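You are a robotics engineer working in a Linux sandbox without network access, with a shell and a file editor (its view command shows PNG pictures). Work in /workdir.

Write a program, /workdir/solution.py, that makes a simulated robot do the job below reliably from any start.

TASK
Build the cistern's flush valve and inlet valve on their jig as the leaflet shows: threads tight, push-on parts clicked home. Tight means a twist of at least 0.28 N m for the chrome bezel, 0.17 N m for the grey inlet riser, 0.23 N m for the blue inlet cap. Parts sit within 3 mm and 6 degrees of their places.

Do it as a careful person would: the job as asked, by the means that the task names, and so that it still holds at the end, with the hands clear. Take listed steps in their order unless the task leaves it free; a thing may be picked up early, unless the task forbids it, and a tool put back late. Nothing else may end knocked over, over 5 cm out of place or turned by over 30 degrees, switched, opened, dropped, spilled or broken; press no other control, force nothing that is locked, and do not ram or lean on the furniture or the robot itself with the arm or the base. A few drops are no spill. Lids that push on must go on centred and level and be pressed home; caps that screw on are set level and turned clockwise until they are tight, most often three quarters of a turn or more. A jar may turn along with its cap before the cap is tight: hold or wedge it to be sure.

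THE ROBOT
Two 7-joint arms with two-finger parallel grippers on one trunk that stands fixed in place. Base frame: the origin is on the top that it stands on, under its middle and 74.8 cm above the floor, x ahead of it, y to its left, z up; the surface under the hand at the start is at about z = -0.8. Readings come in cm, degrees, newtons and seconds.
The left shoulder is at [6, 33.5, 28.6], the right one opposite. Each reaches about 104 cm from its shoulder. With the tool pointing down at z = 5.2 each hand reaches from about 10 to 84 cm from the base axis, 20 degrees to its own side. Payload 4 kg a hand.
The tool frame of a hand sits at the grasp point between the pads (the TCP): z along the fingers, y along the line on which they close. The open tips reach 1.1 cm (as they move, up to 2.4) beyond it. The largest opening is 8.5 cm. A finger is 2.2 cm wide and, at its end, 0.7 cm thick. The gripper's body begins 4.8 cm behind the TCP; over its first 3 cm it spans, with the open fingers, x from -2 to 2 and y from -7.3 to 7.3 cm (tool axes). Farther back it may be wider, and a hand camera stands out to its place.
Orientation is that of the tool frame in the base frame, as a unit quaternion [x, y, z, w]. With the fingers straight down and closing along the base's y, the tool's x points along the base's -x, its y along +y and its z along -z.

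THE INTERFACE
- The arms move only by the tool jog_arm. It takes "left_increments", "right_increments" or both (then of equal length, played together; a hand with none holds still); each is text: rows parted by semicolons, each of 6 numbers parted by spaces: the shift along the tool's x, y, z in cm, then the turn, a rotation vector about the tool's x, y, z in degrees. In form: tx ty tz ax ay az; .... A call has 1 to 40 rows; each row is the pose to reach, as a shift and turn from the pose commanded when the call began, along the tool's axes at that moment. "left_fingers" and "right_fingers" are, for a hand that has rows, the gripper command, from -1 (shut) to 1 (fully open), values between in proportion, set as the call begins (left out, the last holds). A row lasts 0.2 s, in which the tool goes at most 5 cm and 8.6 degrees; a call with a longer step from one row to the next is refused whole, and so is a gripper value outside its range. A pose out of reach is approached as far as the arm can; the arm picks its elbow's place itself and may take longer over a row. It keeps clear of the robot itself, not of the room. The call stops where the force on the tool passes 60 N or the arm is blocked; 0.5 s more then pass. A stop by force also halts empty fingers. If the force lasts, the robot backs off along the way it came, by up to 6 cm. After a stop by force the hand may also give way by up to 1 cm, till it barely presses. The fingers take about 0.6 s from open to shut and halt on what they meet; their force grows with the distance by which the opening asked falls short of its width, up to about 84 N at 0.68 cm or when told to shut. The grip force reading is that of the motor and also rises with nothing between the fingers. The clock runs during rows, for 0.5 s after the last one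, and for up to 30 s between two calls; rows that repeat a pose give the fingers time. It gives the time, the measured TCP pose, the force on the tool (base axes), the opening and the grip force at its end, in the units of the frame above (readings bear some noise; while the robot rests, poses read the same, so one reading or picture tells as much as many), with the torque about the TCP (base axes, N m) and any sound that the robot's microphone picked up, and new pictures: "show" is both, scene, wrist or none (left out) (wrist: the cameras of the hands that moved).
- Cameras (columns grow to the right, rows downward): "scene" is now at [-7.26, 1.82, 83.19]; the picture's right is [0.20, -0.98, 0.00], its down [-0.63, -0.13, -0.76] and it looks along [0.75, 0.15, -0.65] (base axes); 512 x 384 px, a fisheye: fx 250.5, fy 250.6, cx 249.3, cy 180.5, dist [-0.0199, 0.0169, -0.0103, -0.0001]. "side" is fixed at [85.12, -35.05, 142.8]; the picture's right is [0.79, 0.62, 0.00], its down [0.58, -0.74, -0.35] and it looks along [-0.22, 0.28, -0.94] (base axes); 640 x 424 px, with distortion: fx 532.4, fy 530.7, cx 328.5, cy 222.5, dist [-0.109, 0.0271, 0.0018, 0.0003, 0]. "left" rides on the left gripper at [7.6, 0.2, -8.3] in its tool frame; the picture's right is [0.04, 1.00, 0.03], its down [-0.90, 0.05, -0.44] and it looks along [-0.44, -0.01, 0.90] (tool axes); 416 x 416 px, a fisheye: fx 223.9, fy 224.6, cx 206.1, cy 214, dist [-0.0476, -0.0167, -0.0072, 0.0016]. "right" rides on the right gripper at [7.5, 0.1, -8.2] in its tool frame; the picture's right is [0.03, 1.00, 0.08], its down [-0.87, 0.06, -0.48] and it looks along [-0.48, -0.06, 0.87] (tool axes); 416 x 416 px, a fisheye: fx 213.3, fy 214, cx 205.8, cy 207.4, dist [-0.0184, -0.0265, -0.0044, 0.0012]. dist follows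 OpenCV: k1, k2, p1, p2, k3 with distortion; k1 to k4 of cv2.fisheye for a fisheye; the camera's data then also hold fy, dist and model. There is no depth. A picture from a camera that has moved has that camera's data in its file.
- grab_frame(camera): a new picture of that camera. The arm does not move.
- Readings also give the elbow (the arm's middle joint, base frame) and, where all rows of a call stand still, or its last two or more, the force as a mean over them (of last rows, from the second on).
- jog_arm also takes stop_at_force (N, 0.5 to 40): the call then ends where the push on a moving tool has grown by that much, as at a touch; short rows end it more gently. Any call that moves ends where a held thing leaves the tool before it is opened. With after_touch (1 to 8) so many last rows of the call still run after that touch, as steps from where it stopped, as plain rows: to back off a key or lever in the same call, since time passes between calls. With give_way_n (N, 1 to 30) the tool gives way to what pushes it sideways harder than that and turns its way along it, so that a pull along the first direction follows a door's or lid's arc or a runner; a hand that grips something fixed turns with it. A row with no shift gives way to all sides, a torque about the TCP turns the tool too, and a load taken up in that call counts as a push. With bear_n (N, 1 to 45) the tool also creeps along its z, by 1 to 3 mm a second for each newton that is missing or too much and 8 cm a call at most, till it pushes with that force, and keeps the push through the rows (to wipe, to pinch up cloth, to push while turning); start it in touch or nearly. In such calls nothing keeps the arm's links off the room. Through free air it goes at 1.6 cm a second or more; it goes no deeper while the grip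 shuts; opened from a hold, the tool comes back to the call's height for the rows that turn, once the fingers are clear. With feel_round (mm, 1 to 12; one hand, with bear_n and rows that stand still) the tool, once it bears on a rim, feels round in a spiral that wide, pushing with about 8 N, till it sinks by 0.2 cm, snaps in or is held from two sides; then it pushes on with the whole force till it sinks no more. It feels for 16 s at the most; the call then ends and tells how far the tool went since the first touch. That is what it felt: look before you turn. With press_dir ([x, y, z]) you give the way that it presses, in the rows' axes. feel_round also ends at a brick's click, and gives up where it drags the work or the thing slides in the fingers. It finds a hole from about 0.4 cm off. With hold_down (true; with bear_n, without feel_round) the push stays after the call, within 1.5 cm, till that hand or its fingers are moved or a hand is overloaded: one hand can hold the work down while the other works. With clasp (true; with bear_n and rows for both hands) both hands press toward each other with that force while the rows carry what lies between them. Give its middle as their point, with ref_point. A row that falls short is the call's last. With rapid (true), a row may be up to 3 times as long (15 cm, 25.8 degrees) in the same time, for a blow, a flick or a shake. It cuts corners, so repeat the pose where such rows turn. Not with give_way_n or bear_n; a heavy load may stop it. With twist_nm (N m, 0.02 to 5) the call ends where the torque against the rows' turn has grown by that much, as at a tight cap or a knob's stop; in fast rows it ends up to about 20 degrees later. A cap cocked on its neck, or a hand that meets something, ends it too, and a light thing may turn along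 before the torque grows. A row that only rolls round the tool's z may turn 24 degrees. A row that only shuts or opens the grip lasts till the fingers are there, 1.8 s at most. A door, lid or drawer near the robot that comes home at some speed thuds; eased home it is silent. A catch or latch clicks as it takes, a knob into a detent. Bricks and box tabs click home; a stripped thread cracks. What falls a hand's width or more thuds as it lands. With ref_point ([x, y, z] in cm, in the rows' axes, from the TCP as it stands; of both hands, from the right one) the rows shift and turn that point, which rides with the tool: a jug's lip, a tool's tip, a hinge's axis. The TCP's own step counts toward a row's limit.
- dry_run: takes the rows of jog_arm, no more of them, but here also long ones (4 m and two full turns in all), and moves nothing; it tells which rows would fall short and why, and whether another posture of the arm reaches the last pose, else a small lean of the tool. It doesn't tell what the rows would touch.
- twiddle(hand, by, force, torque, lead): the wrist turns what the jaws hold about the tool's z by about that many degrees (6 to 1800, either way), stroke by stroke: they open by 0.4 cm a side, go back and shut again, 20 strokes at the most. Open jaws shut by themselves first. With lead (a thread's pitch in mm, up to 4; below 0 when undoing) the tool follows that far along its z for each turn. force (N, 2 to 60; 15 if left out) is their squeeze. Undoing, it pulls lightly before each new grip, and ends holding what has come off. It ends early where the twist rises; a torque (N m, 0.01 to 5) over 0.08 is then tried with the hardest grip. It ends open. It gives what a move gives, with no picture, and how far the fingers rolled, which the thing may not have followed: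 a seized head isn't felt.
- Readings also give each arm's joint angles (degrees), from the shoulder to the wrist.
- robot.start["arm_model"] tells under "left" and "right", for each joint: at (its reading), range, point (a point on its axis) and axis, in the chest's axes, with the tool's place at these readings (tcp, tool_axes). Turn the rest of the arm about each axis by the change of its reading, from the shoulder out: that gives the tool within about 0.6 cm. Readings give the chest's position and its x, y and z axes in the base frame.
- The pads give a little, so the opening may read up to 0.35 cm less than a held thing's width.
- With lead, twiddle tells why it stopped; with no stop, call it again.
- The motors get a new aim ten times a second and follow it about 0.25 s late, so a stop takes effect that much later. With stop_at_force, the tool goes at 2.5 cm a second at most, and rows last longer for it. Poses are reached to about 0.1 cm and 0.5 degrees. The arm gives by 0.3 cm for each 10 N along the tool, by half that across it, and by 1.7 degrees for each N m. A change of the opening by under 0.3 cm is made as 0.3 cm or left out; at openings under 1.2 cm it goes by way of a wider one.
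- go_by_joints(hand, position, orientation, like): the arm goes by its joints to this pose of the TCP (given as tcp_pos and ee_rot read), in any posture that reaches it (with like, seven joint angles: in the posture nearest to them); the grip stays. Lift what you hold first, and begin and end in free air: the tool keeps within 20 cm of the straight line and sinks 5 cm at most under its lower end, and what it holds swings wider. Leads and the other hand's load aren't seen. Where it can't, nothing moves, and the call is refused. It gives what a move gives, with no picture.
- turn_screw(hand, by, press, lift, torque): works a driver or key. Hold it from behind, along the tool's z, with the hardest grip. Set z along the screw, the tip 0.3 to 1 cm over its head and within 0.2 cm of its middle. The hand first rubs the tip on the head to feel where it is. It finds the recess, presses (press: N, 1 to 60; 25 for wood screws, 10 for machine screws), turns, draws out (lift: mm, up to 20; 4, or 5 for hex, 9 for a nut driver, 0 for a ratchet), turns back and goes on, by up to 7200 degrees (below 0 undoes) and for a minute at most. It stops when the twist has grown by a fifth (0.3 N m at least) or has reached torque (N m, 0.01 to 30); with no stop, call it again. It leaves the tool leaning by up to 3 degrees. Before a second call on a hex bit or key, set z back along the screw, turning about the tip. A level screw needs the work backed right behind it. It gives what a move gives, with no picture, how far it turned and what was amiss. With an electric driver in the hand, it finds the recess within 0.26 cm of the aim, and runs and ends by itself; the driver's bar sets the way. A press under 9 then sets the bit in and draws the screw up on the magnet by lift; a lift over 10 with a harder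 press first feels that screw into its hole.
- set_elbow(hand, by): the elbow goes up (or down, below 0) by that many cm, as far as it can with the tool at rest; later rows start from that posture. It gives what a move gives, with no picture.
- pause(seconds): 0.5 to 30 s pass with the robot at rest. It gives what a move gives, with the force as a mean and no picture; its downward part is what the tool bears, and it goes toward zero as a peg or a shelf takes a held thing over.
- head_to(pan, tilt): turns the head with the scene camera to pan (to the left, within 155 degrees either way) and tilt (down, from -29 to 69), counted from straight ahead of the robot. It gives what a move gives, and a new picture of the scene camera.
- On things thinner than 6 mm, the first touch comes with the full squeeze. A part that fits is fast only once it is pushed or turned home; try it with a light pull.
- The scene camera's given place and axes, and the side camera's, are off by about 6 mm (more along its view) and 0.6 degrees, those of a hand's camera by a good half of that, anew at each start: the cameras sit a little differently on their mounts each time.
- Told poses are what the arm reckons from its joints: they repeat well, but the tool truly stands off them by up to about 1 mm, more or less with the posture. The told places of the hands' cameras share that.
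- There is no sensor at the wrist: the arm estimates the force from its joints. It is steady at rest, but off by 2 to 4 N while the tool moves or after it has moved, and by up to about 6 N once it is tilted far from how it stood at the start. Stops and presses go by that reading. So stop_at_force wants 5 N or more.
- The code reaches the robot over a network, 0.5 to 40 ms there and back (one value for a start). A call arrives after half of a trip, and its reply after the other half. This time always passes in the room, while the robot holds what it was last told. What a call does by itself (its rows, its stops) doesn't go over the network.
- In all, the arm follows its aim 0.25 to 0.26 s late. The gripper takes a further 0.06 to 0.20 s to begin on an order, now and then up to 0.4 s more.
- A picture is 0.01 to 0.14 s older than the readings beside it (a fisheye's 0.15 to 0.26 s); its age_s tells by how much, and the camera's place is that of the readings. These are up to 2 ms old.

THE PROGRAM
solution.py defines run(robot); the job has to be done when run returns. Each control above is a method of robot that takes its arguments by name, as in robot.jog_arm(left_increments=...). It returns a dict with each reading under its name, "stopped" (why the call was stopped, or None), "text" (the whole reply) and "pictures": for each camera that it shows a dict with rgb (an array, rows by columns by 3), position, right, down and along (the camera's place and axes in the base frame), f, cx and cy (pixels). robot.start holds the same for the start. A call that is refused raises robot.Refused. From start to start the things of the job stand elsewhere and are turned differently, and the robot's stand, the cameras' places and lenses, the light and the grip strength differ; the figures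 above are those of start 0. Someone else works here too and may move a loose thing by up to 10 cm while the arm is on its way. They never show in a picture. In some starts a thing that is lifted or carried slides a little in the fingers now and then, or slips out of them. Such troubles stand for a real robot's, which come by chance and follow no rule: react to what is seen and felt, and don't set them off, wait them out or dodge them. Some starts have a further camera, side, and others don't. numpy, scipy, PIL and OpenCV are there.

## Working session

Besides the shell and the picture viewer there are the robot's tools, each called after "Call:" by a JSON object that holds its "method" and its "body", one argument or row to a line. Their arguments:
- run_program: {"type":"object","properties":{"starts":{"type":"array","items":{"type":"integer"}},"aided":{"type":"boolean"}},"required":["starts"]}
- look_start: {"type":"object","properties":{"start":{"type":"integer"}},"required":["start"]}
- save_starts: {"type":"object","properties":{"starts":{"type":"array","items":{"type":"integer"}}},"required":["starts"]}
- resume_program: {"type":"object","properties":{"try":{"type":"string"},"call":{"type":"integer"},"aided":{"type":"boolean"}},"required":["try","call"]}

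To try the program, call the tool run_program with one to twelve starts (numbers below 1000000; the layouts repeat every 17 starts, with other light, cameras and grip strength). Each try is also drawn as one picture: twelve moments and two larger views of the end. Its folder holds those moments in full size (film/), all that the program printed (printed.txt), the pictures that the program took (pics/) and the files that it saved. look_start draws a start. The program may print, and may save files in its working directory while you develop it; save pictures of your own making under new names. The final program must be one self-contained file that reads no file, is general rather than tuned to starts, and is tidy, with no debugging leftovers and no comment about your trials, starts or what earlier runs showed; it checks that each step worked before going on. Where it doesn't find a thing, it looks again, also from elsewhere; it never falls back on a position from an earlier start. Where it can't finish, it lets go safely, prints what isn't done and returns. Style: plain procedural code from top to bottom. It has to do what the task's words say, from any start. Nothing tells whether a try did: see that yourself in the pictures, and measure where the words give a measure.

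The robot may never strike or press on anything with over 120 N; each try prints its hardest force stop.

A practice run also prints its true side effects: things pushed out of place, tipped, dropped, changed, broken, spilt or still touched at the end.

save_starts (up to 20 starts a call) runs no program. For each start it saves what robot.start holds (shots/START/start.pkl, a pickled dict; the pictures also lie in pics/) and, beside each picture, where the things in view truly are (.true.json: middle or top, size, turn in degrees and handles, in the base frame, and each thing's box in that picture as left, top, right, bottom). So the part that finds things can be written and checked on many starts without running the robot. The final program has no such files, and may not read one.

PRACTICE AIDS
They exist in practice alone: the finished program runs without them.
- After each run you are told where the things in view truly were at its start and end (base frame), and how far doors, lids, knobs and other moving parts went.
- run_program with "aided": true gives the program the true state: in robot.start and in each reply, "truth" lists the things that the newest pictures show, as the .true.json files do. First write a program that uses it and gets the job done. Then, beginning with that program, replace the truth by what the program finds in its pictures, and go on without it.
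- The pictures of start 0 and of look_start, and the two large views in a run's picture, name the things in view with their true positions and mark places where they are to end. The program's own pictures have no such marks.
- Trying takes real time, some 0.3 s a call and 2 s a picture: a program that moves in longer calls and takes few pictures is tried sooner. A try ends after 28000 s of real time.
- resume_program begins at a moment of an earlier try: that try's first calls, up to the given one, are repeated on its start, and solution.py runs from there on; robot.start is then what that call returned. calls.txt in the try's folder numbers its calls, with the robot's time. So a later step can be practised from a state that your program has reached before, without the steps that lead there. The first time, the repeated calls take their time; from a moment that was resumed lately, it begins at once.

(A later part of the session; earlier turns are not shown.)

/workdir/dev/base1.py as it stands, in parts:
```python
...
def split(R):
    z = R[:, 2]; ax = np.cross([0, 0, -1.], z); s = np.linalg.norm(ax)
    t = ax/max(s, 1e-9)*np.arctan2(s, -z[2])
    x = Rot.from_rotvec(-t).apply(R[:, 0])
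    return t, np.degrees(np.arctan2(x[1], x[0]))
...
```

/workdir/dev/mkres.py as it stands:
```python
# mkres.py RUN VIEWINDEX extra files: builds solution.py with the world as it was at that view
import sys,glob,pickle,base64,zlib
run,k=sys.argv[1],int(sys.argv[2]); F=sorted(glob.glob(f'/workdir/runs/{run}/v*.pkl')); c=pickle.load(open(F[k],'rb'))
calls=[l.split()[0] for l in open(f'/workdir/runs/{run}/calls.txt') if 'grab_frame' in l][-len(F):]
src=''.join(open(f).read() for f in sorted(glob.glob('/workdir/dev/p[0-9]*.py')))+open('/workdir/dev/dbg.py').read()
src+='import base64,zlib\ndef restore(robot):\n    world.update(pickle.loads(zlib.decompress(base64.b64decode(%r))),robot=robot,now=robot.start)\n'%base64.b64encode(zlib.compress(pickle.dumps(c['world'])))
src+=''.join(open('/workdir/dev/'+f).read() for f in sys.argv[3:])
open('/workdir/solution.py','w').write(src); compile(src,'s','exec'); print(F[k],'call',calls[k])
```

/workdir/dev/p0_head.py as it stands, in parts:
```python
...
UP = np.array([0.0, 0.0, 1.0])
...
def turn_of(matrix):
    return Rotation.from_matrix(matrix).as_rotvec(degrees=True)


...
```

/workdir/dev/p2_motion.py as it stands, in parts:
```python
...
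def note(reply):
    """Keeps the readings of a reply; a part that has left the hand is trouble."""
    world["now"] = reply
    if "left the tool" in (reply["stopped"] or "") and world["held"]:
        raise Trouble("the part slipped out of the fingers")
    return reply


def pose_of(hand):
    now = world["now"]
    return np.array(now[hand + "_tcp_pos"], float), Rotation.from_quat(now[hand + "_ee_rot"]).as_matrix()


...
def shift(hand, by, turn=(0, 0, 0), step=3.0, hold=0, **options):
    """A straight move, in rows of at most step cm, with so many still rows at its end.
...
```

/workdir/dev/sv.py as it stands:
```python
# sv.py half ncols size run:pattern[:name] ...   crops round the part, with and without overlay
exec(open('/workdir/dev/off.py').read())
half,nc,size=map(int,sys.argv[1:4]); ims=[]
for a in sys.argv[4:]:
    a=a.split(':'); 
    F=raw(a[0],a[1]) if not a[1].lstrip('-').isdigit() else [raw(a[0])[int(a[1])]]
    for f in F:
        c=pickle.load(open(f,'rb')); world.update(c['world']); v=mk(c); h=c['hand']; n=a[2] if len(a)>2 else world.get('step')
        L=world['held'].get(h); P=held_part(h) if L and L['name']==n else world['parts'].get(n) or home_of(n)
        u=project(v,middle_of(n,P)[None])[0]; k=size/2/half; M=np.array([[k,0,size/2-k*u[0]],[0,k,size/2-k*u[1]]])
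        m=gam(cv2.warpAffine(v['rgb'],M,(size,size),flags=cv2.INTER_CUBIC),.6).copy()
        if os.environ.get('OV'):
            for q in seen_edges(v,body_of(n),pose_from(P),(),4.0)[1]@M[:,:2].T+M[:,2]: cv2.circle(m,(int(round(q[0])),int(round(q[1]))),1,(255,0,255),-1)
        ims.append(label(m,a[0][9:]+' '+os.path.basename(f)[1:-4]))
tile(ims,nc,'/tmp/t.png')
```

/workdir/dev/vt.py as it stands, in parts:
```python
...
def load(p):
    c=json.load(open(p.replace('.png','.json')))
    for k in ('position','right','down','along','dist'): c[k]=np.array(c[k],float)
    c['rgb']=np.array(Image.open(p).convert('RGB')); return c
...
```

```bash
cd /workdir/runs; sed -n '/home tower/,$p' 019_start14/log.txt | grep -v -e go_joints -e 'glide<aim' -e 'wait<look' | cut -c1-420 | sed 's/the force on the tool changed.*/STOP/'
```

```text
 home tower [-0.  0.  0.] 0.022233382514296303
   glide<lower<mount_part t522 r [44.44 -7.38 18.22] d[ 0.15 -0.1   4.93] F [-0.7 -0.6  0.4] Tz-0.20 w 5.6 72.6 7 (right hand): STOP
   wait<mount_part<build t524 r [44.42 -7.37 18.22] d[ 0.13 -0.09  4.93] F [-1.  -0.9  0.5] Tz-0.18 w 5.6 72.3  
  TRUTH tower [44.3, -7.4, 15.0] tilt 1 yaw -146.0 [9.3, 20.8] h10.29 err [ 0.03 -0.14 -0.18]
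   mount_part<build t531 r [44.29 -7.56 13.81] d[0.05 0.12 0.52] F [-1.1 -0.6 -0.2] Tz-0.08 w 5.6 72.7 3 (right hand): it sank and bears again, or is held from two sides; the com 
clock: 531.1
left_tcp_pos: [42.37, 23.17, 66.05]
left_ee_rot: [0.958, -0.124, 0.258, 0.034]
left_contact_force: [-0.8, 0.6, -0.8]
left_mean force: [-0.84, 0.66, -0.8]
left_ft_torque: [0.0, -0.16, -0.03]
left_width: 5.97
left_gripper_force: 0.1
left_joint angles: [19.3, -0.3, 4.4, 45.4, -0.1, 104.8, -0.1]
left_elbow: [6.01, 33.62, 70.68]
right_tcp_pos: [44.29, -7.56, 13.81]
right_ee_rot: [0.924, 0.
   mount_part<build t533 r [44.32 -7.54 13.8 ] d[0.07 0.11 0.51] F [-3.2 -2.1  9.7] Tz-0.12 w 5.6 72.1  
   mount_part<build t535 r [44.34 -7.51 13.77] d[0.06 0.11 0.48] F [-5.2 -2.2 17.1] Tz-0.19 w 5.6 71.8  
   mount_part<build t536 r [44.38 -7.43 13.76] d[0.09 0.13 0.47] F [-7.1 -3.6 24.8] Tz-0.16 w 5.6 72.3  
   set_fingers<mount_part<bui t538 r [44.37 -7.43 13.73]  F [-0.6 -0.8 -0.9] Tz-0.15 w 7.48 0.0  
   mount_part<build t539 r [44.32 -7.57 18.86]  F [-0.4 -1.  -1.5] Tz-0.22 w 7.48 0.1  
  TRUTH tower [44.1, -7.6, 10.1] tilt 0 yaw -141.0 [4.4, 15.9] h5.31 
   set_fingers<mount_part<bui t542 r [44.27 -7.64 18.73]  F [-0.1 -0.6 -0.6] Tz-0.10 w 2.03 0.1  
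   glide<mount_part<build t542 r [44.23 -7.44 18.73]  F [-0.4 -1.2 -0.1] Tz0.02 w 2.03 0.1  
   glide<lower<mount_part t543 r [44.27 -7.46 18.31]  F [-0.7  0.   2. ] Tz-0.02 w 2.03 0.1 2 (right hand): STOP
   mount_part<build t545 r [44.44 -7.44 18.25]  F [-3.  -1.1 15.3] Tz-0.12 w 2.03 1.2  
   mount_part<build t547 r [44.47 -7.39 18.11]  F [-5.1 -3.9 29.5] Tz-0.17 w 2.09 3.7  HEARD snap
   glide<mount_part<build t548 r [44.09 -7.52 19.45]  F [-0.2  0.  -1.9] Tz-0.26 w 2.03 0.1  
   set_fingers<mount_part<bui t549 r [44.1  -7.52 19.44]  F [-0.2  0.  -1.7] Tz-0.29 w 6.03 0.1  HEARD pop
  TRUTH tower [44.4, -7.8, 10.2] tilt 4 yaw -143.0 [4.4, 16.1] h5.42 
RESULT tower stop 4.93 feel 0.52 b10 0.51 b18 0.48 b26 0.47 h5.31/0 touch 0.28 p15 0.22 p30 0.08 h5.42/4 ['snap', 'pop']
STEP bezel
   set_fingers<pick<build t552 r [44.1  -7.52 19.44]  F [-0.3  0.1 -1.7] Tz-0.29 w 7.13 0.1  
 sight bezel [-0.08  0.05 -0.01] [0. 0. 1.] score 0.60
  TRUTH bezel [17.9, 0.5, 0.3] tilt 0 yaw -16.0 [-0.8, 1.4] h0.06 err [ 0.02  0.07 -0.06]
   glide<pick<build t560 r [17.91  0.49  4.98]  F [-0.3  0.7  0.1] Tz-0.17 w 7.13 0.0  
   glide<lower<pick t561 r [17.92  0.68  1.81]  F [-1.   1.   0.6] Tz0.12 w 7.13 0.0  
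   set_fingers<pick<build t566 r [17.92  0.56  1.82]  F [ 0.3 -0.2 -0.4] Tz-0.14 w 5.28 60.5  
 load bezel [-0.02  0.02  2.67] moved [-0.02  0.02  0.  ] [-0.06 -0.02 -0.  ] score 0.73
  TRUTH bezel [17.9, 0.5, 0.3] tilt 0 yaw -16.0 [-0.8, 1.4] h0.06 err [ 0.05  0.04 -0.07]
   pick<build t569 r [17.99  0.55  7.01]  F [-1.2  0.7 -1.6] Tz-0.26 w 5.28 60.3  
 load bezel [-0.04  0.03  2.67] moved [-0.02  0.    0.  ] [ 0.08 -0.02  0.  ] score 0.58
  TRUTH bezel [44.2, -7.5, 19.8] tilt 0 yaw -55.0 [18.7, 20.8] h19.87 err [ 0.01  0.03 -0.15]
 home bezel [ 0.04 -0.02 -0.  ] 0.30097961021972375
   glide<lower<mount_part t582 r [44.33 -7.5  18.49] d[ 0.02 -0.04  1.21] F [-1.4 -0.7  0.8] Tz-0.08 w 5.28 59.8 2 (right hand): STOP
   wait<mount_part<build t583 r [44.33 -7.5  18.49] d[ 0.02 -0.04  1.21] F [-1.4 -0.8  0.6] Tz-0.07 w 5.28 60.4  
  TRUTH bezel [44.3, -7.5, 17.0] tilt 0 yaw -55.0 [15.9, 18.1] h17.03 err [ 0.02 -0.05 -0.1 ]
   mount_part<build t601 r [44.4  -7.28 18.4 ] d[0.11 0.17 1.12] F [-2.2 -1.   8.7] Tz-0.15 w 5.28 59.8  
clock: 601.3
left_tcp_pos: [42.36, 23.18, 66.06]
left_ee_rot: [0.958, -0.124, 0.258, 0.034]
left_contact_force: [-2.1, 0.0, -1.1]
left_mean force: [-2.08, 0.03, -1.09]
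left_ft_torque: [0.12, -0.37, 0.01]
left_width: 5.97
left_gripper_force: 0.0
left_joint angles: [19.3, -0.3, 4.4, 45.4, -0.1, 104.8, -0.1]
left_elbow: [6.01, 33.62, 70.68]
right_tcp_pos: [44.4, -7.28, 18.4]
right_ee_rot: [0.967, 0.2
   mount_part<build t618 r [44.42 -7.52 18.23] d[ 0.11 -0.05  0.95] F [-1.4 -0.2  6.7] Tz-0.11 w 5.28 59.4  
clock: 618.1
left_tcp_pos: [42.36, 23.18, 66.06]
left_ee_rot: [0.958, -0.124, 0.258, 0.034]
left_contact_force: [-2.0, 0.0, -1.1]
left_mean force: [-2.03, -0.03, -1.1]
left_ft_torque: [0.12, -0.35, -0.01]
left_width: 5.97
left_gripper_force: 0.1
left_joint angles: [19.3, -0.3, 4.4, 45.4, -0.1, 104.8, -0.1]
left_elbow: [6.01, 33.62, 70.68]
right_tcp_pos: [44.42, -7.52, 18.23]
right_ee_rot: [0.964, 
   mount_part<build t620 r [44.43 -7.54 17.72] d[ 0.11 -0.07  0.44] F [-1.7  0.1  6.3] Tz-0.15 w 5.28 59.6  
   mount_part<build<_run_code t683 r [44.21 -7.7  17.7 ]  F [ 0.2 -0.3 -0.2] Tz-0.06 w 6.55 0.2  
clock: 683.1
left_tcp_pos: [42.37, 23.18, 66.05]
left_ee_rot: [0.958, -0.124, 0.258, 0.034]
left_contact_force: [-2.2, -0.6, -1.2]
left_mean force: [-2.23, -0.55, -1.21]
left_ft_torque: [0.17, -0.42, 0.05]
left_width: 5.97
left_gripper_force: 0.0
left_joint angles: [19.3, -0.3, 4.4, 45.4, -0.1, 104.8, -0.1]
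left_elbow: [6.01, 33.62, 70.68]
right_tcp_pos: [44.21, -7.7, 17.7]
right_ee_rot: [-0.257, 0.966, 0.005, 0.005]
right_contact_force: [0.2, -0.3, -0.2]
right_mean force: [0.24, -0.16, -0.28]
r
{'fingers rolled': 900.0, 'strokes': 6}
  TRUTH bezel [44.2, -7.6, 16.1] tilt 0 yaw 124.0 [15.0, 17.2] h16.11 
   mount_part<build<_run_code t744 r [44.23 -7.78 17.76]  F [-1.2  0.1 -0.8] Tz-0.15 w 6.61 0.1  
clock: 744.0
left_tcp_pos: [42.37, 23.18, 66.06]
left_ee_rot: [0.958, -0.124, 0.258, 0.034]
left_contact_force: [-2.2, -0.6, -1.2]
left_mean force: [-2.21, -0.59, -1.23]
left_ft_torque: [0.16, -0.41, 0.06]
left_width: 5.97
left_gripper_force: 0.0
left_joint angles: [19.2, -0.3, 4.4, 45.4, -0.1, 104.8, -0.1]
left_elbow: [6.01, 33.62, 70.68]
right_tcp_pos: [44.23, -7.78, 17.76]
right_ee_rot: [0.004, 1.0, 0.0, 0.007]
right_contact_force: [-1.2, 0.1, -0.8]
right_mean force: [-1.13, 0.27, -0.62]
righ
{'fingers rolled': 750.0, 'strokes': 5}
  TRUTH bezel [44.2, -7.9, 16.2] tilt 1 yaw 98.0 [15.0, 17.3] h16.21 
   set_fingers<mount_part<bui t746 r [44.23 -7.78 17.75]  F [-1.3  0.1 -0.7] Tz-0.15 w 7.13 0.0  
   mount_part<build t747 r [44.26 -7.78 21.32]  F [ 0.3 -0.1 -2. ] Tz-0.16 w 7.13 0.1  
  TRUTH bezel [44.2, -7.9, 16.2] tilt 1 yaw 98.0 [15.0, 17.3] h16.21 
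RESULT bezel stop 1.21 feel 1.12 feel 0.95 tw 0.42 h16.11/0 tw 0.48 h16.21/1 h16.21/1 []
STEP ring
   set_fingers<pick<build t750 r [44.26 -7.81 21.27]  F [ 0.1 -0.1 -1.9] Tz-0.11 w 6.32 0.0  
 sight ring [-0.01 -0.04 -0.01] [0. 0. 1.] score 0.84
  TRUTH ring [60.2, -15.9, 0.0] tilt 0 yaw -101.0 [-0.8, 0.7] h0.10 err [ 0.08 -0.02 -0.12]
   glide<pick<build t760 r [ 60.21 -15.96   4.49]  F [-0.6  0.7 -0.9] Tz-0.23 w 6.32 0.0  
   glide<lower<pick t762 r [ 60.32 -15.85   2.02]  F [ 0.  -0.1  0.5] Tz-0.01 w 6.32 0.1  
   set_fingers<pick<build t766 r [ 60.28 -15.92   2.01]  F [-1.4  0.3 -0.2] Tz0.00 w 4.44 67.7  
 load ring [ 0.03 -0.01  2.87] moved [ 0.04 -0.01  0.  ] [-0.03  0.01 -0.  ] score 0.71
  TRUTH ring [60.2, -15.9, 0.0] tilt 0 yaw -101.0 [-0.8, 0.7] h0.10 err [ 0.11 -0.05 -0.12]
   pick<build t768 r [ 60.33 -15.88   6.5 ]  F [-1.3  0.  -1.8] Tz-0.29 w 4.44 67.1  
 load ring [-0.07  0.06  2.87] moved [-0.09  0.07 -0.  ] [-0.   -0.01 -0.  ] score 0.67
  TRUTH ring [44.2, -7.6, 20.7] tilt 0 yaw -31.0 [19.9, 21.4] h21.14 err [ 0.03 -0.   -0.13]
 home ring [ 0.13 -0.04 -0.  ] 0.4861286723277182
   glide<lower<mount_part t782 r [44.4  -7.51 19.99] d[ 0.01 -0.06  0.93] F [-0.9  1.3 -1.3] Tz-0.18 w 4.44 67.3 2 (right hand): STOP
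   wait<mount_part<build t783 r [44.4  -7.49 20.  ] d[ 0.01 -0.04  0.94] F [-0.9  1.3 -1.5] Tz-0.18 w 4.44 67.3  
  TRUTH ring [44.3, -7.5, 18.0] tilt 0 yaw -31.0 [17.2, 18.7] h18.39 err [ 0.09 -0.07 -0.13]
   mount_part<build t801 r [44.23 -7.31 19.5 ] d[-0.16  0.1   0.44] F [-1.4 -1.8 10.2] Tz-0.01 w 4.44 67.0  
clock: 800.9
left_tcp_pos: [42.36, 23.18, 66.06]
left_ee_rot: [0.958, -0.124, 0.258, 0.034]
left_contact_force: [-2.2, -0.5, -1.2]
left_mean force: [-2.21, -0.55, -1.24]
left_ft_torque: [0.16, -0.42, 0.07]
left_width: 5.97
left_gripper_force: 0.0
left_joint angles: [19.2, -0.3, 4.3, 45.4, -0.1, 104.8, -0.1]
left_elbow: [6.01, 33.62, 70.68]
right_tcp_pos: [44.23, -7.31, 19.5]
right_ee_rot: [0.966, 
   mount_part<build t818 r [44.02 -7.26 19.52] d[-0.36  0.14  0.46] F [ 0.4 -2.1  9.1] Tz-0.09 w 4.44 67.5  
clock: 817.6
left_tcp_pos: [42.36, 23.17, 66.06]
left_ee_rot: [0.958, -0.124, 0.258, 0.034]
left_contact_force: [-2.2, -0.6, -1.1]
left_mean force: [-2.2, -0.52, -1.18]
left_ft_torque: [0.16, -0.39, 0.07]
left_width: 5.97
left_gripper_force: 0.1
left_joint angles: [19.2, -0.3, 4.3, 45.4, 0.0, 104.8, -0.1]
left_elbow: [6.01, 33.62, 70.68]
right_tcp_pos: [44.02, -7.26, 19.52]
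right_ee_rot: [0.968, 0
   mount_part<build t819 r [44.04 -7.27 19.51] d[-0.33  0.14  0.45] F [ 1.1 -2.4 10.1] Tz-0.01 w 4.44 67.4  
   mount_part<build t821 r [44.06 -7.2  19.46] d[-0.31  0.2   0.4 ] F [-0.2 -2.5 18.6] Tz0.01 w 4.44 67.5  
   mount_part<build t823 r [44.17 -7.17 19.41] d[-0.19  0.24  0.35] F [-1.7 -1.5 26. ] Tz0.00 w 4.44 67.9  
   set_fingers<mount_part<bui t825 r [44.13 -7.21 19.55]  F [-0.4  1.1 -0.7] Tz-0.11 w 6.21 0.0  
   mount_part<build t826 r [43.82 -7.35 20.61]  F [-0.1  0.4 -1.8] Tz-0.30 w 6.21 0.0  
  TRUTH ring [44.0, -7.7, 17.5] tilt 1 yaw -29.0 [16.7, 18.3] h17.89 
   set_fingers<mount_part<bui t828 r [43.84 -7.27 20.68]  F [-1.6  1.1  1.7] Tz-0.19 w 2.44 0.9  
   glide<mount_part<build t829 r [44.41 -7.54 20.77]  F [-3.7  1.5  2.3] Tz-0.16 w 2.44 0.2  
   glide<lower<mount_part t830 r [44.51 -7.49 20.76]  F [-1.7  0.8  2.4] Tz-0.15 w 2.41 0.2 2 (right hand): STOP
   mount_part<build t832 r [44.51 -7.29 20.58]  F [-2.4  2.  14. ] Tz-0.04 w 2.44 1.2  
   mount_part<build t833 r [44.53 -7.15 20.47]  F [-5.6  1.5 29.8] Tz-0.02 w 2.49 4.5  
   mount_part<build t835 r [44.64 -6.99 20.46]  F [-9.   2.2 44. ] Tz-0.28 w 2.52 7.5  HEARD snap
   glide<mount_part<build t836 r [44.23 -7.98 20.75]  F [-0.8  2.3  3.6] Tz-0.21 w 2.44 1.2  
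   set_fingers<mount_part<bui t838 r [44.23 -7.97 20.77]  F [-1.   1.  -1.5] Tz-0.21 w 6.03 0.0  
  TRUTH ring [44.0, -8.2, 17.5] tilt 3 yaw -31.0 [16.6, 18.3] h17.89 
RESULT ring stop 0.93 feel 0.44 feel 0.46 b10 0.45 b18 0.40 b26 0.35 h17.89/1 touch 0.69 p15 0.51 p30 0.40 p45 0.39 h17.89/3 ['snap']
STEP button
   set_fingers<pick<build t840 r [44.22 -7.96 20.77]  F [-1.   1.1 -1.6] Tz-0.23 w 3.8 0.1  
 sight button [ 0.04 -0.01  0.  ] [0. 0. 1.] score 0.65
  TRUTH button [37.3, -0.9, 1.7] tilt 0 yaw -136.0 [-0.8, 4.2] h0.08 err [ 0.14 -0.03 -0.08]
   glide<pick<build t848 r [37.41 -0.96 11.1 ]  F [-1.3  0.4 -0.6] Tz0.13 w 3.83 0.0  
   glide<lower<pick t851 r [37.48 -0.89  5.61]  F [ 0.5 -0.9  0.7] Tz0.05 w 3.8 0.0  
   set_fingers<pick<build t857 r [37.43 -0.88  5.62]  F [-0.2 -0.1 -0.4] Tz-0.14 w 1.97 57.1  
 load button [-0.66 -0.03  6.49] moved [-0.59 -0.03  0.02] [9.99 0.03 0.91] score 0.47
  TRUTH button [37.3, -0.9, 1.7] tilt 1 yaw -136.0 [-0.8, 4.2] h0.08 err [ 0.1  -0.19 -0.15]
   pick<build t860 r [37.55 -0.87 13.14]  F [-0.9  0.2 -1.3] Tz-0.15 w 1.97 56.5  
 load button [-0.65 -0.05  6.49] moved [ 0.02 -0.02  0.  ] [0.02 0.01 0.  ] score 0.51
  TRUTH button [44.4, -7.5, 23.2] tilt 10 yaw 149.0 [20.6, 25.9] h21.93 err [-0.12  0.   -0.1 ]
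 home button [ 0.04 -0.2   0.  ] 0.48382715088697525
   glide<lower<mount_part t871 r [43.82 -7.87 24.51] d[0.05 0.01 4.29] F [-0.4 -0.5  1.7] Tz-0.02 w 1.97 57.0 2 (right hand): STOP
   wait<mount_part<build t872 r [43.82 -7.87 24.52] d[0.05 0.01 4.3 ] F [-0.3 -0.6  1.4] Tz-0.01 w 1.97 56.9  
  TRUTH button [44.4, -7.7, 20.6] tilt 10 yaw 148.0 [18.0, 23.3] h19.29 err [-0.06  0.02 -0.11]
   mount_part<build t877 r [44.2  -7.68 22.98] d[0.45 0.23 2.76] F [-2.3  0.6  1.3] Tz-0.03 w 1.97 56.7 3 (right hand): it sank and bears again, or is held from two sides; the com 
clock: 876.7
left_tcp_pos: [42.37, 23.18, 66.06]
left_ee_rot: [0.958, -0.124, 0.258, 0.034]
left_contact_force: [-2.2, -0.5, -1.1]
left_mean force: [-2.24, -0.51, -1.16]
left_ft_torque: [0.18, -0.41, 0.02]
left_width: 5.97
left_gripper_force: 0.1
left_joint angles: [19.2, -0.3, 4.3, 45.4, -0.1, 104.8, -0.1]
left_elbow: [6.01, 33.62, 70.68]
right_tcp_pos: [44.2, -7.68, 22.98]
right_ee_rot: [0.987, 
   mount_part<build t894 r [44.4  -7.68 22.93] d[0.68 0.25 2.71] F [-0.8  0.5  5.7] Tz-0.05 w 1.97 56.9  
clock: 893.7
left_tcp_pos: [42.36, 23.18, 66.06]
left_ee_rot: [0.958, -0.124, 0.258, 0.034]
left_contact_force: [-2.2, -0.5, -1.2]
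left_mean force: [-2.25, -0.52, -1.15]
left_ft_torque: [0.18, -0.41, 0.02]
left_width: 5.97
left_gripper_force: 0.0
left_joint angles: [19.2, -0.3, 4.3, 45.4, -0.1, 104.8, -0.1]
left_elbow: [6.01, 33.62, 70.68]
right_tcp_pos: [44.4, -7.68, 22.93]
right_ee_rot: [0.985, 
TROUBLE stuck high ['button', 'stop 4.28', 'feel 2.75', 'feel 2.70']
```

```bash
cd /workdir/dev; python3 - <<'E'
import pickle,glob,numpy as np
for f in sorted(glob.glob('/workdir/runs/019_start14/v*mountpart*.pkl')):
    c=pickle.load(open(f,'rb')); h=c['hand']; r=c['read']
    if any(k in f for k in('tower','ring','bezel')): print(f[-26:-4],r[h+'_tcp_pos'],r[h+'_joint angles'],[k for k in r if not any(w in k for w in('left','right','chest','head'))])
E
python3 sv.py 110 4 330 019_start14:mountpart-float 019_start14:mountpart-tower 019_start3:mountpart-float 019_start14:pick-button
```

```text
4/v052_mountpart-tower [44.24, -7.44, 25.2] [33.8, 23.1, 0.6, 87.6, -0.6, 69.2, 12.0] ['stopped', 'clock']
4/v053_mountpart-tower [44.4, -7.38, 18.22] [34.0, 27.8, 0.4, 94.1, 0.1, 58.4, 11.3] ['stopped', 'clock']
4/v058_mountpart-bezel [44.22, -7.42, 21.24] [33.6, 25.2, -0.2, 92.1, 0.4, 62.4, -3.9] ['stopped', 'clock']
4/v059_mountpart-bezel [44.33, -7.5, 18.49] [33.4, 27.2, -0.4, 94.6, 0.5, 58.0, -3.9] ['stopped', 'clock']
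14/v065_mountpart-ring [44.25, -7.51, 22.7] [33.9, 24.4, 0.3, 90.5, 0.2, 65.0, -3.9] ['stopped', 'clock']
14/v066_mountpart-ring [44.4, -7.49, 20.0] [33.6, 26.1, 0.1, 93.3, 0.1, 60.2, -3.7] ['stopped', 'clock']
```

View /tmp/t.png

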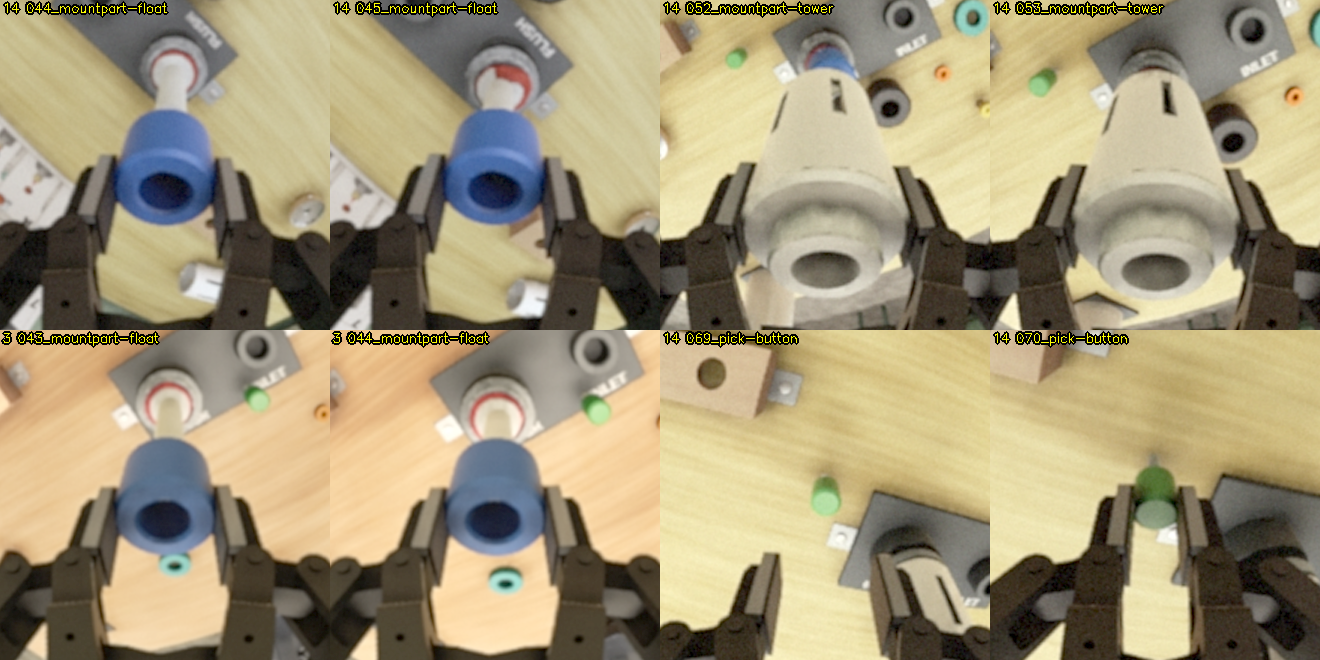

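```bash
cd /workdir/dev; python3 - <<'E'
import pickle,glob,numpy as np
for f in sorted(glob.glob('/workdir/runs/019_start14/v*_H*.pkl')):
    c=pickle.load(open(f,'rb')); h=c['hand']; r=c['read']
    if any(k in f for k in('tower','ring','bezel')): print(f[-20:-4],r[h+'_tcp_pos'],r[h+'_ee_rot'],r[h+'_joint angles'],c['world']['goal'],c['world']['scale'])
E
cat > e9.py <<'E'
def tail(r): return [l for l in r['text'].split('\n') if not l.startswith(('left','right','chest','head','clock'))]
def run(robot):
    restore(robot); h='left' if pose_of('left')[0][2]<40 else 'right'
    shift(h,6*UP); p0,R0=pose_of(h); c=p0.copy()
    def go(d,rows=1,**k):
        nonlocal c
        c=c+d; r=robot.jog_arm(**{h+'_increments':'; '.join('%.4f %.4f %.4f 0 0 0'%tuple((np.array(d)@R0)*(i+1)/rows) for i in range(rows))},**k); note(r)
        p,R=pose_of(h); return '%3d %3d %3d (%2d %2d)'%(*np.round((p-c)*100),*np.round(turn_of(R@R0.T)[:2]*10))
    print('u/d 1',' |'.join(go([0,0,s]) for s in (-1,1)*5))
    print('u/d 1 slow',' |'.join(go([0,0,s],10) for s in (-1,1)*5))
    print('u/d 1 stop',' |'.join(go([0,0,s],10,stop_at_force=6) for s in (-1,1)*5))
    print('.05',' |'.join(go([0,0,-.05]) for s in range(10)))
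    print('.2',' |'.join(go([0,0,-.2]) for s in range(10)))
    print('.5',' |'.join(go([0,0,.5]) for s in range(10)))
    print('x.03',' |'.join(go([0.03,0,0]) for s in range(10)))
    print('bear',' |'.join(go([0,0,0],1,bear_n=5) for s in range(4)))
E
python3 mkres.py 015_start14 18 e9.py
```

```text
t14/v054_H-tower [44.27, -7.64, 18.73] [0.925, 0.38, 0.01, -0.017] [31.4, 26.1, -1.1, 96.1, -1.5, 56.4, 13.1] [44.25713025 -7.48272949  4.18169139] 0.983986955740652
t14/v055_H-tower [44.1, -7.52, 19.44] [0.925, 0.38, 0.01, -0.017] [31.5, 25.5, -1.4, 95.6, -1.3, 57.5, 12.6] [44.25713025 -7.48272949  4.18169139] 0.983986955740652
t14/v060_H-bezel [44.21, -7.7, 17.7] [-0.257, 0.966, 0.005, 0.005] [65.0, 33.2, 49.1, 97.6, -28.5, 61.8, -157.1] [44.30132561 -7.5070325  14.61193502] 0.983986955740652
t14/v061_H-bezel [44.23, -7.78, 17.75] [0.004, 1.0, 0.0, 0.007] [74.9, 41.9, 69.6, 97.8, -41.6, 69.9, -175.4] [44.30132561 -7.5070325  14.61193502] 0.983986955740652
t14/v062_H-bezel [44.26, -7.81, 21.27] [0.004, 1.0, 0.0, 0.007] [76.9, 41.4, 75.3, 94.5, -41.1, 76.1, -175.5] [44.30132561 -7.5070325  14.61193502] 0.983986955740652
rt14/v067_H-ring [43.84, -7.33, 20.59] [0.966, 0.26, 0.002, 0.008] [34.0, 25.6, -1.0, 93.0, 1.6, 61.5, -5.5] [44.38699074 -7.53042755 16.18629555] 0.983986955740652
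rt14/v068_H-ring [44.23, -7.97, 20.77] [0.965, 0.261, 0.0, 0.005] [32.6, 25.5, -1.2, 92.6, 1.3, 62.1, -4.2] [44.38699074 -7.53042755 16.18629555] 0.983986955740652
/workdir/runs/015_start14/v018_pick-gasket.pkl call 93
```

Call:
{"method": "resume_program", "body": {
  "try": "015_start14",
  "call": 93
}}

```text
start 14: the program ran to its end; ended at 319 s after 75 calls; force stops 0; side effects: none; picture: runs/020_start14/film.png
truly, at the start (base frame, cm): black base gasket middle [34.3, -23.6, -0.4]; red flush seal middle [43.2, 2.9, -0.4]; white overflow tube middle [18.8, -6.7, 4.4], turned 127.0 degrees; blue float middle [10.4, -4.7, 1.0], turned 142.0 degrees; green centre button middle [37.3, -0.9, 1.7], turned -136.0 degrees; black float cup middle [45.6, -16.8, 1.2], turned -84.0 degrees; yellow inlet filter middle [55.0, -26.8, 0.9], turned -84.0 degrees; orange diaphragm middle [53.1, -19.3, -0.3], turned 73.0 degrees; grey valve seat middle [38.9, -15.1, 1.4], turned 115.0 degrees; white valve tower middle [19.5, 19.3, 2.1], turned -179.0 degrees; chrome bezel middle [17.9, 0.5, 0.3], turned -16.0 degrees; teal ring button middle [60.2, -15.9, 0.0], turned -101.0 degrees; grey inlet riser middle [72.4, -4.0, 7.7], turned -14.0 degrees; blue inlet cap middle [67.8, -17.0, 0.9], turned -9.0 degrees; leaflet middle [62.6, 17.8, 11.6], turned -18.0 degrees
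truly, at the end (base frame, cm): black base gasket middle [34.3, -23.6, -0.4]; red flush seal middle [43.2, 2.9, -0.4]; white overflow tube middle [18.8, -6.7, 4.4], turned 127.0 degrees; blue float middle [10.4, -4.7, 1.0], turned 142.0 degrees; black float cup middle [45.6, -16.8, 1.2], turned -84.0 degrees; yellow inlet filter middle [55.0, -26.8, 0.9], turned -84.0 degrees; orange diaphragm middle [53.1, -19.3, -0.3], turned 73.0 degrees; grey valve seat middle [38.9, -15.1, 1.4], turned 115.0 degrees; white valve tower middle [19.5, 19.3, 2.1], turned -179.0 degrees; chrome bezel middle [17.9, 0.5, 0.3], turned -16.0 degrees; teal ring button middle [60.2, -15.9, 0.0], turned -101.0 degrees; grey inlet riser middle [72.4, -4.0, 7.7], turned -14.0 degrees; blue inlet cap middle [67.8, -17.0, 0.9], turned -9.0 degrees
u/d 1  -1  -2  -3 ( 0  0) | -1   2  -7 ( 1  1) |  0   1  -4 ( 0  0) |  0   3  -5 (-1  1) |  0   2  -6 ( 1  1) | -1  -3  -6 (-1  1) |  1   0   1 ( 1  1) | -2  -1 -14 ( 1  1) |  0   2  -4 ( 0  0) | -2  -1  -4 ( 0  0)
u/d 1 slow   2  -2  -6 ( 1  1) |  2  -2  -4 ( 0  0) |  4  -1  -8 ( 1  1) |  3  -2  -7 ( 0  0) |  2   1  -5 ( 0  0) |  6   3  -5 ( 0  0) | -2   1  -2 ( 0  0) | -3  -4  -3 ( 0  0) | -1  -2 -12 ( 1  1) | -1   3  -6 ( 0  0)
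u/d 1 stop   1   1  -3 ( 0  0) |  1  -1  -4 ( 0  0) |  4  -4  -8 ( 0  0) |  3   1  -6 ( 0  0) |  5   0  -3 ( 0  0) |  2  -3  -7 ( 0  0) |  1   3  -7 ( 1  1) |  3   0  -3 ( 0  0) |  3  -1  -3 ( 1  1) |  5   2  -5 ( 0  0)
.05   4   2  -1 ( 0  0) |  5   4  -9 ( 1  1) |  5   4  -4 ( 0  0) |  3   3  -7 ( 0  0) |  3   4  -2 ( 0  0) |  4   3 -10 ( 0  0) |  3   4  -6 ( 0  0) |  3   4   0 ( 0  0) |  4   3  -5 ( 1  1) |  5   3   1 ( 0  0)
.2   1   1  -4 ( 1  1) |  4   1 -12 ( 1  1) |  6   1   1 ( 0  0) |  4   2  -3 ( 1  1) |  6  -1  -7 ( 1  1) | -1  -1  -3 (-1  1) | -3  -3  -4 ( 1  1) | -3   2  -9 ( 1  1) | -2   0  -9 ( 1  1) | -4   0 -13 ( 1  1)
.5  -1   0   1 ( 0  0) | -2   2  -3 ( 0  0) | -1   1  -7 ( 0  0) | -3   4  -4 ( 0  0) | -5  -5  -7 ( 0  0) | -1  -2   0 ( 0  0) | -1  -3  -3 ( 0  0) | -2   2  -5 ( 0  0) | -5   4  -7 ( 1  1) | -3   3  -5 ( 0  0)
x.03   5   4  -6 ( 0  0) |  1   3  -7 ( 0  0) | -2   3  -6 ( 0  0) | -2   2  -5 ( 0  0) |  2   3  -8 ( 0  0) | -1   3  -7 ( 0  0) | -4   3  -7 ( 0  0) |  4   4  -6 ( 0  0) |  0   5  -7 (-1  1) | -3   4  -6 (-1  1)
bear   2   2 -30 ( 1  1) | -1   3 -67 ( 1  1) |  2   2 -86 ( 0  0) |  0  -1 -109 ( 1  1)
```

```bash
cd /workdir/runs; sed -n '/home tower/,/STEP ring/p' 019_start3/log.txt | grep -v -e go_joints -e 'glide<aim' -e 'wait<look' -e '^left' -e '^righ' -e '^clock' -e '<pick' | cut -c1-200 | sed 's/the force on the tool changed.*/STOP/'; python3 - <<'E'
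import pickle,glob,numpy as np
for r in('019_start3','019_start14'):
  for f in sorted(glob.glob('/workdir/runs/%s/v*bezel.pkl'%r))[2:]:
    c=pickle.load(open(f,'rb')); h=c['hand']; print(f[-22:-4],c['read'][h+'_joint angles'],c['read']['stopped'],[(t['name'].split()[-1],t.get('yaw'),t['centre'][2]) for t in c['truth'] if t['name'].split()[-1] in('tower','bezel','seat')])
E
```

```text
 home tower [-0.04 -0.03  0.  ] 0.13073022494924377
   glide<lower<mount_part t563 l [33.76 -2.8  13.58] d[-0.03  0.    0.21] F [-0.5  1.6  0. ] Tz0.05 w 5.68 67.5 11 (left hand): STOP
   wait<mount_part<build t564 l [33.76 -2.8  13.58] d[-0.03  0.    0.21] F [-0.6  1.6  0. ] Tz0.05 w 5.68 67.9  
  TRUTH tower [33.8, -2.8, 10.6] tilt 0 yaw -15.0 [4.9, 16.4] h5.28 err [-0.08  0.02  0.03]
   mount_part<build t567 l [33.77 -2.82 13.56] d[-0.02 -0.02  0.19] F [-2.2  4.3  9.6] Tz0.06 w 5.68 67.6  
   mount_part<build t569 l [33.79 -2.85 13.54] d[-0.01 -0.03  0.17] F [-3.5  6.7 17.2] Tz0.07 w 5.68 67.2  
   mount_part<build t570 l [33.68 -2.76 13.44] d[-0.1   0.02  0.07] F [-5.6 10.3 25.2] Tz0.09 w 5.68 67.5  HEARD snap
   set_fingers<mount_part<bui t572 l [33.69 -2.76 13.43]  F [ 0.3  3.4 -1.5] Tz0.03 w 7.59 0.1  
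   mount_part<build t573 l [33.83 -2.82 19.37]  F [ 0.3  2.2 -1.4] Tz-0.06 w 7.59 0.0  
  TRUTH tower [33.7, -2.8, 10.5] tilt 0 yaw -15.0 [4.8, 16.2] h5.17 
RESULT tower stop 0.21 b10 0.19 b18 0.17 b26 0.07 h5.17/0 ['snap']
STEP bezel
 sight bezel [ 0.09  0.03 -0.01] [0. 0. 1.] score 0.65
  TRUTH bezel [25.2, 4.9, 0.8] tilt 0 yaw -18.0 [-0.3, 1.9] h0.07 err [ 0.12  0.08 -0.06]
 load bezel [-0.09  0.07  2.66] moved [-0.05  0.07 -0.  ] [-0.07 -0.01 -0.  ] score 0.68
  TRUTH bezel [25.2, 4.9, 0.8] tilt 0 yaw -18.0 [-0.3, 1.9] h0.07 err [ 0.11  0.03 -0.06]
   pick<build t597 r [25.27  5.    7.54]  F [-1.2  0.   0. ] Tz0.07 w 5.28 67.7  
 load bezel [-0.1   0.06  2.66] moved [-0.   -0.01  0.  ] [-0.08 -0.01 -0.  ] score 0.58
  TRUTH bezel [33.7, -2.7, 20.3] tilt 0 yaw -73.0 [19.2, 21.4] h19.78 err [ 0.09 -0.05 -0.05]
 home bezel [ 0.1   0.01 -0.  ] 0.6355681749780874
   glide<lower<mount_part t607 r [33.9  -2.68 18.7 ] d[-0.03 -0.04  0.87] F [-0.4 -0.9  3.7] Tz0.09 w 5.28 67.7 3 (right hand): STOP
   wait<mount_part<build t608 r [33.92 -2.64 18.75] d[-0.01  0.01  0.92] F [-0.4 -0.7  3.7] Tz0.09 w 5.28 68.0  
  TRUTH bezel [33.8, -2.7, 17.2] tilt 0 yaw -73.0 [16.1, 18.3] h16.65 err [ 0.08 -0.06 -0.04]
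   mount_part<build t612 r [33.94 -2.55 18.21] d[0.01 0.08 0.38] F [-0.5 -0.7  4. ] Tz0.18 w 5.28 67.4 3 (right hand): it sank and bears again, or is held from two sides; the com HEARD pop
   mount_part<build t614 r [33.94 -2.55 18.21] d[0.01 0.08 0.38] F [-0.6 -1.   6.1] Tz0.19 w 5.28 67.6  
   mount_part<build<_run_code t633 r [33.85 -2.63 18.17]  F [-0.5 -1.   0.5] Tz-0.03 w 5.28 82.6  its thread and is still held 
ri
{'stopped': 'it has come off its thread and is still held', 'fingers rolled': 220.0, 'strokes': 3}
  TRUTH bezel [33.7, -2.7, 16.6] tilt 0 yaw 66.0 [15.5, 17.7] h16.04 
   mount_part<build<_run_code t699 r [33.7  -2.66 18.29]  F [-0.2  0.3  1.3] Tz0.07 w 6.51 0.1  
{'fingers rolled': 900.0, 'strokes': 6}
  TRUTH bezel [33.7, -2.8, 16.7] tilt 0 yaw -116.0 [15.6, 17.8] h16.14 
   set_fingers<mount_part<bui t702 r [33.7  -2.66 18.29]  F [-0.2  0.3  1.2] Tz0.08 w 7.19 0.0  
   mount_part<build t703 r [33.67 -2.66 21.82]  F [-0.7  0.   0.6] Tz-0.11 w 7.19 0.2  
  TRUTH bezel [33.7, -2.8, 16.7] tilt 0 yaw -116.0 [15.6, 17.8] h16.14 
RESULT bezel stop 0.87 feel 0.38 tw 0.34 h16.04/0 tw 0.46 h16.14/0 h16.14/0 ['pop']
STEP ring
56_mountpart-bezel [47.5, 19.2, 0.3, 100.5, -0.2, 60.3, -1.8] None [('seat', -127.0, 3.2), ('tower', -15.0, 10.5), ('bezel', -73.0, 20.3)]
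57_mountpart-bezel [47.3, 21.6, 0.2, 103.4, -0.1, 55.0, -2.2] None [('seat', -127.0, 3.2), ('tower', -15.0, 10.5), ('bezel', -73.0, 17.2)]
tart3/v058_H-bezel [70.9, 24.0, 32.0, 104.4, -14.3, 56.2, -28.5] None [('seat', -127.0, 3.2), ('tower', -28.0, 10.5), ('bezel', 66.0, 16.6)]
tart3/v059_H-bezel [96.7, 45.3, 84.0, 105.2, -46.3, 75.4, -175.3] None [('seat', -127.0, 3.2), ('tower', -170.0, 10.6), ('bezel', -116.0, 16.7)]
tart3/v060_H-bezel [98.3, 45.4, 90.0, 101.7, -45.4, 82.0, -175.3] None [('seat', -127.0, 3.2), ('tower', -170.0, 10.6), ('bezel', -116.0, 16.7)]
58_mountpart-bezel [33.6, 25.2, -0.2, 92.1, 0.4, 62.4, -3.9] None [('seat', 69.0, 2.7), ('tower', -145.0, 10.2), ('bezel', -55.0, 19.8)]
59_mountpart-bezel [33.4, 27.2, -0.4, 94.6, 0.5, 58.0, -3.9] None [('seat', 69.0, 2.7), ('tower', -145.0, 10.2), ('bezel', -55.0, 17.0)]
art14/v060_H-bezel [65.0, 33.2, 49.1, 97.6, -28.5, 61.8, -157.1] None [('seat', 69.0, 2.7), ('tower', -89.0, 10.1), ('bezel', 124.0, 16.1)]
art14/v061_H-bezel [74.9, 41.9, 69.6, 97.8, -41.6, 69.9, -175.4] None [('seat', 69.0, 2.7), ('tower', -114.0, 10.2), ('bezel', 98.0, 16.2)]
art14/v062_H-bezel [76.9, 41.4, 75.3, 94.5, -41.1, 76.1, -175.5] None [('seat', 69.0, 2.7), ('tower', -114.0, 10.2), ('bezel', 98.0, 16.2)]
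```

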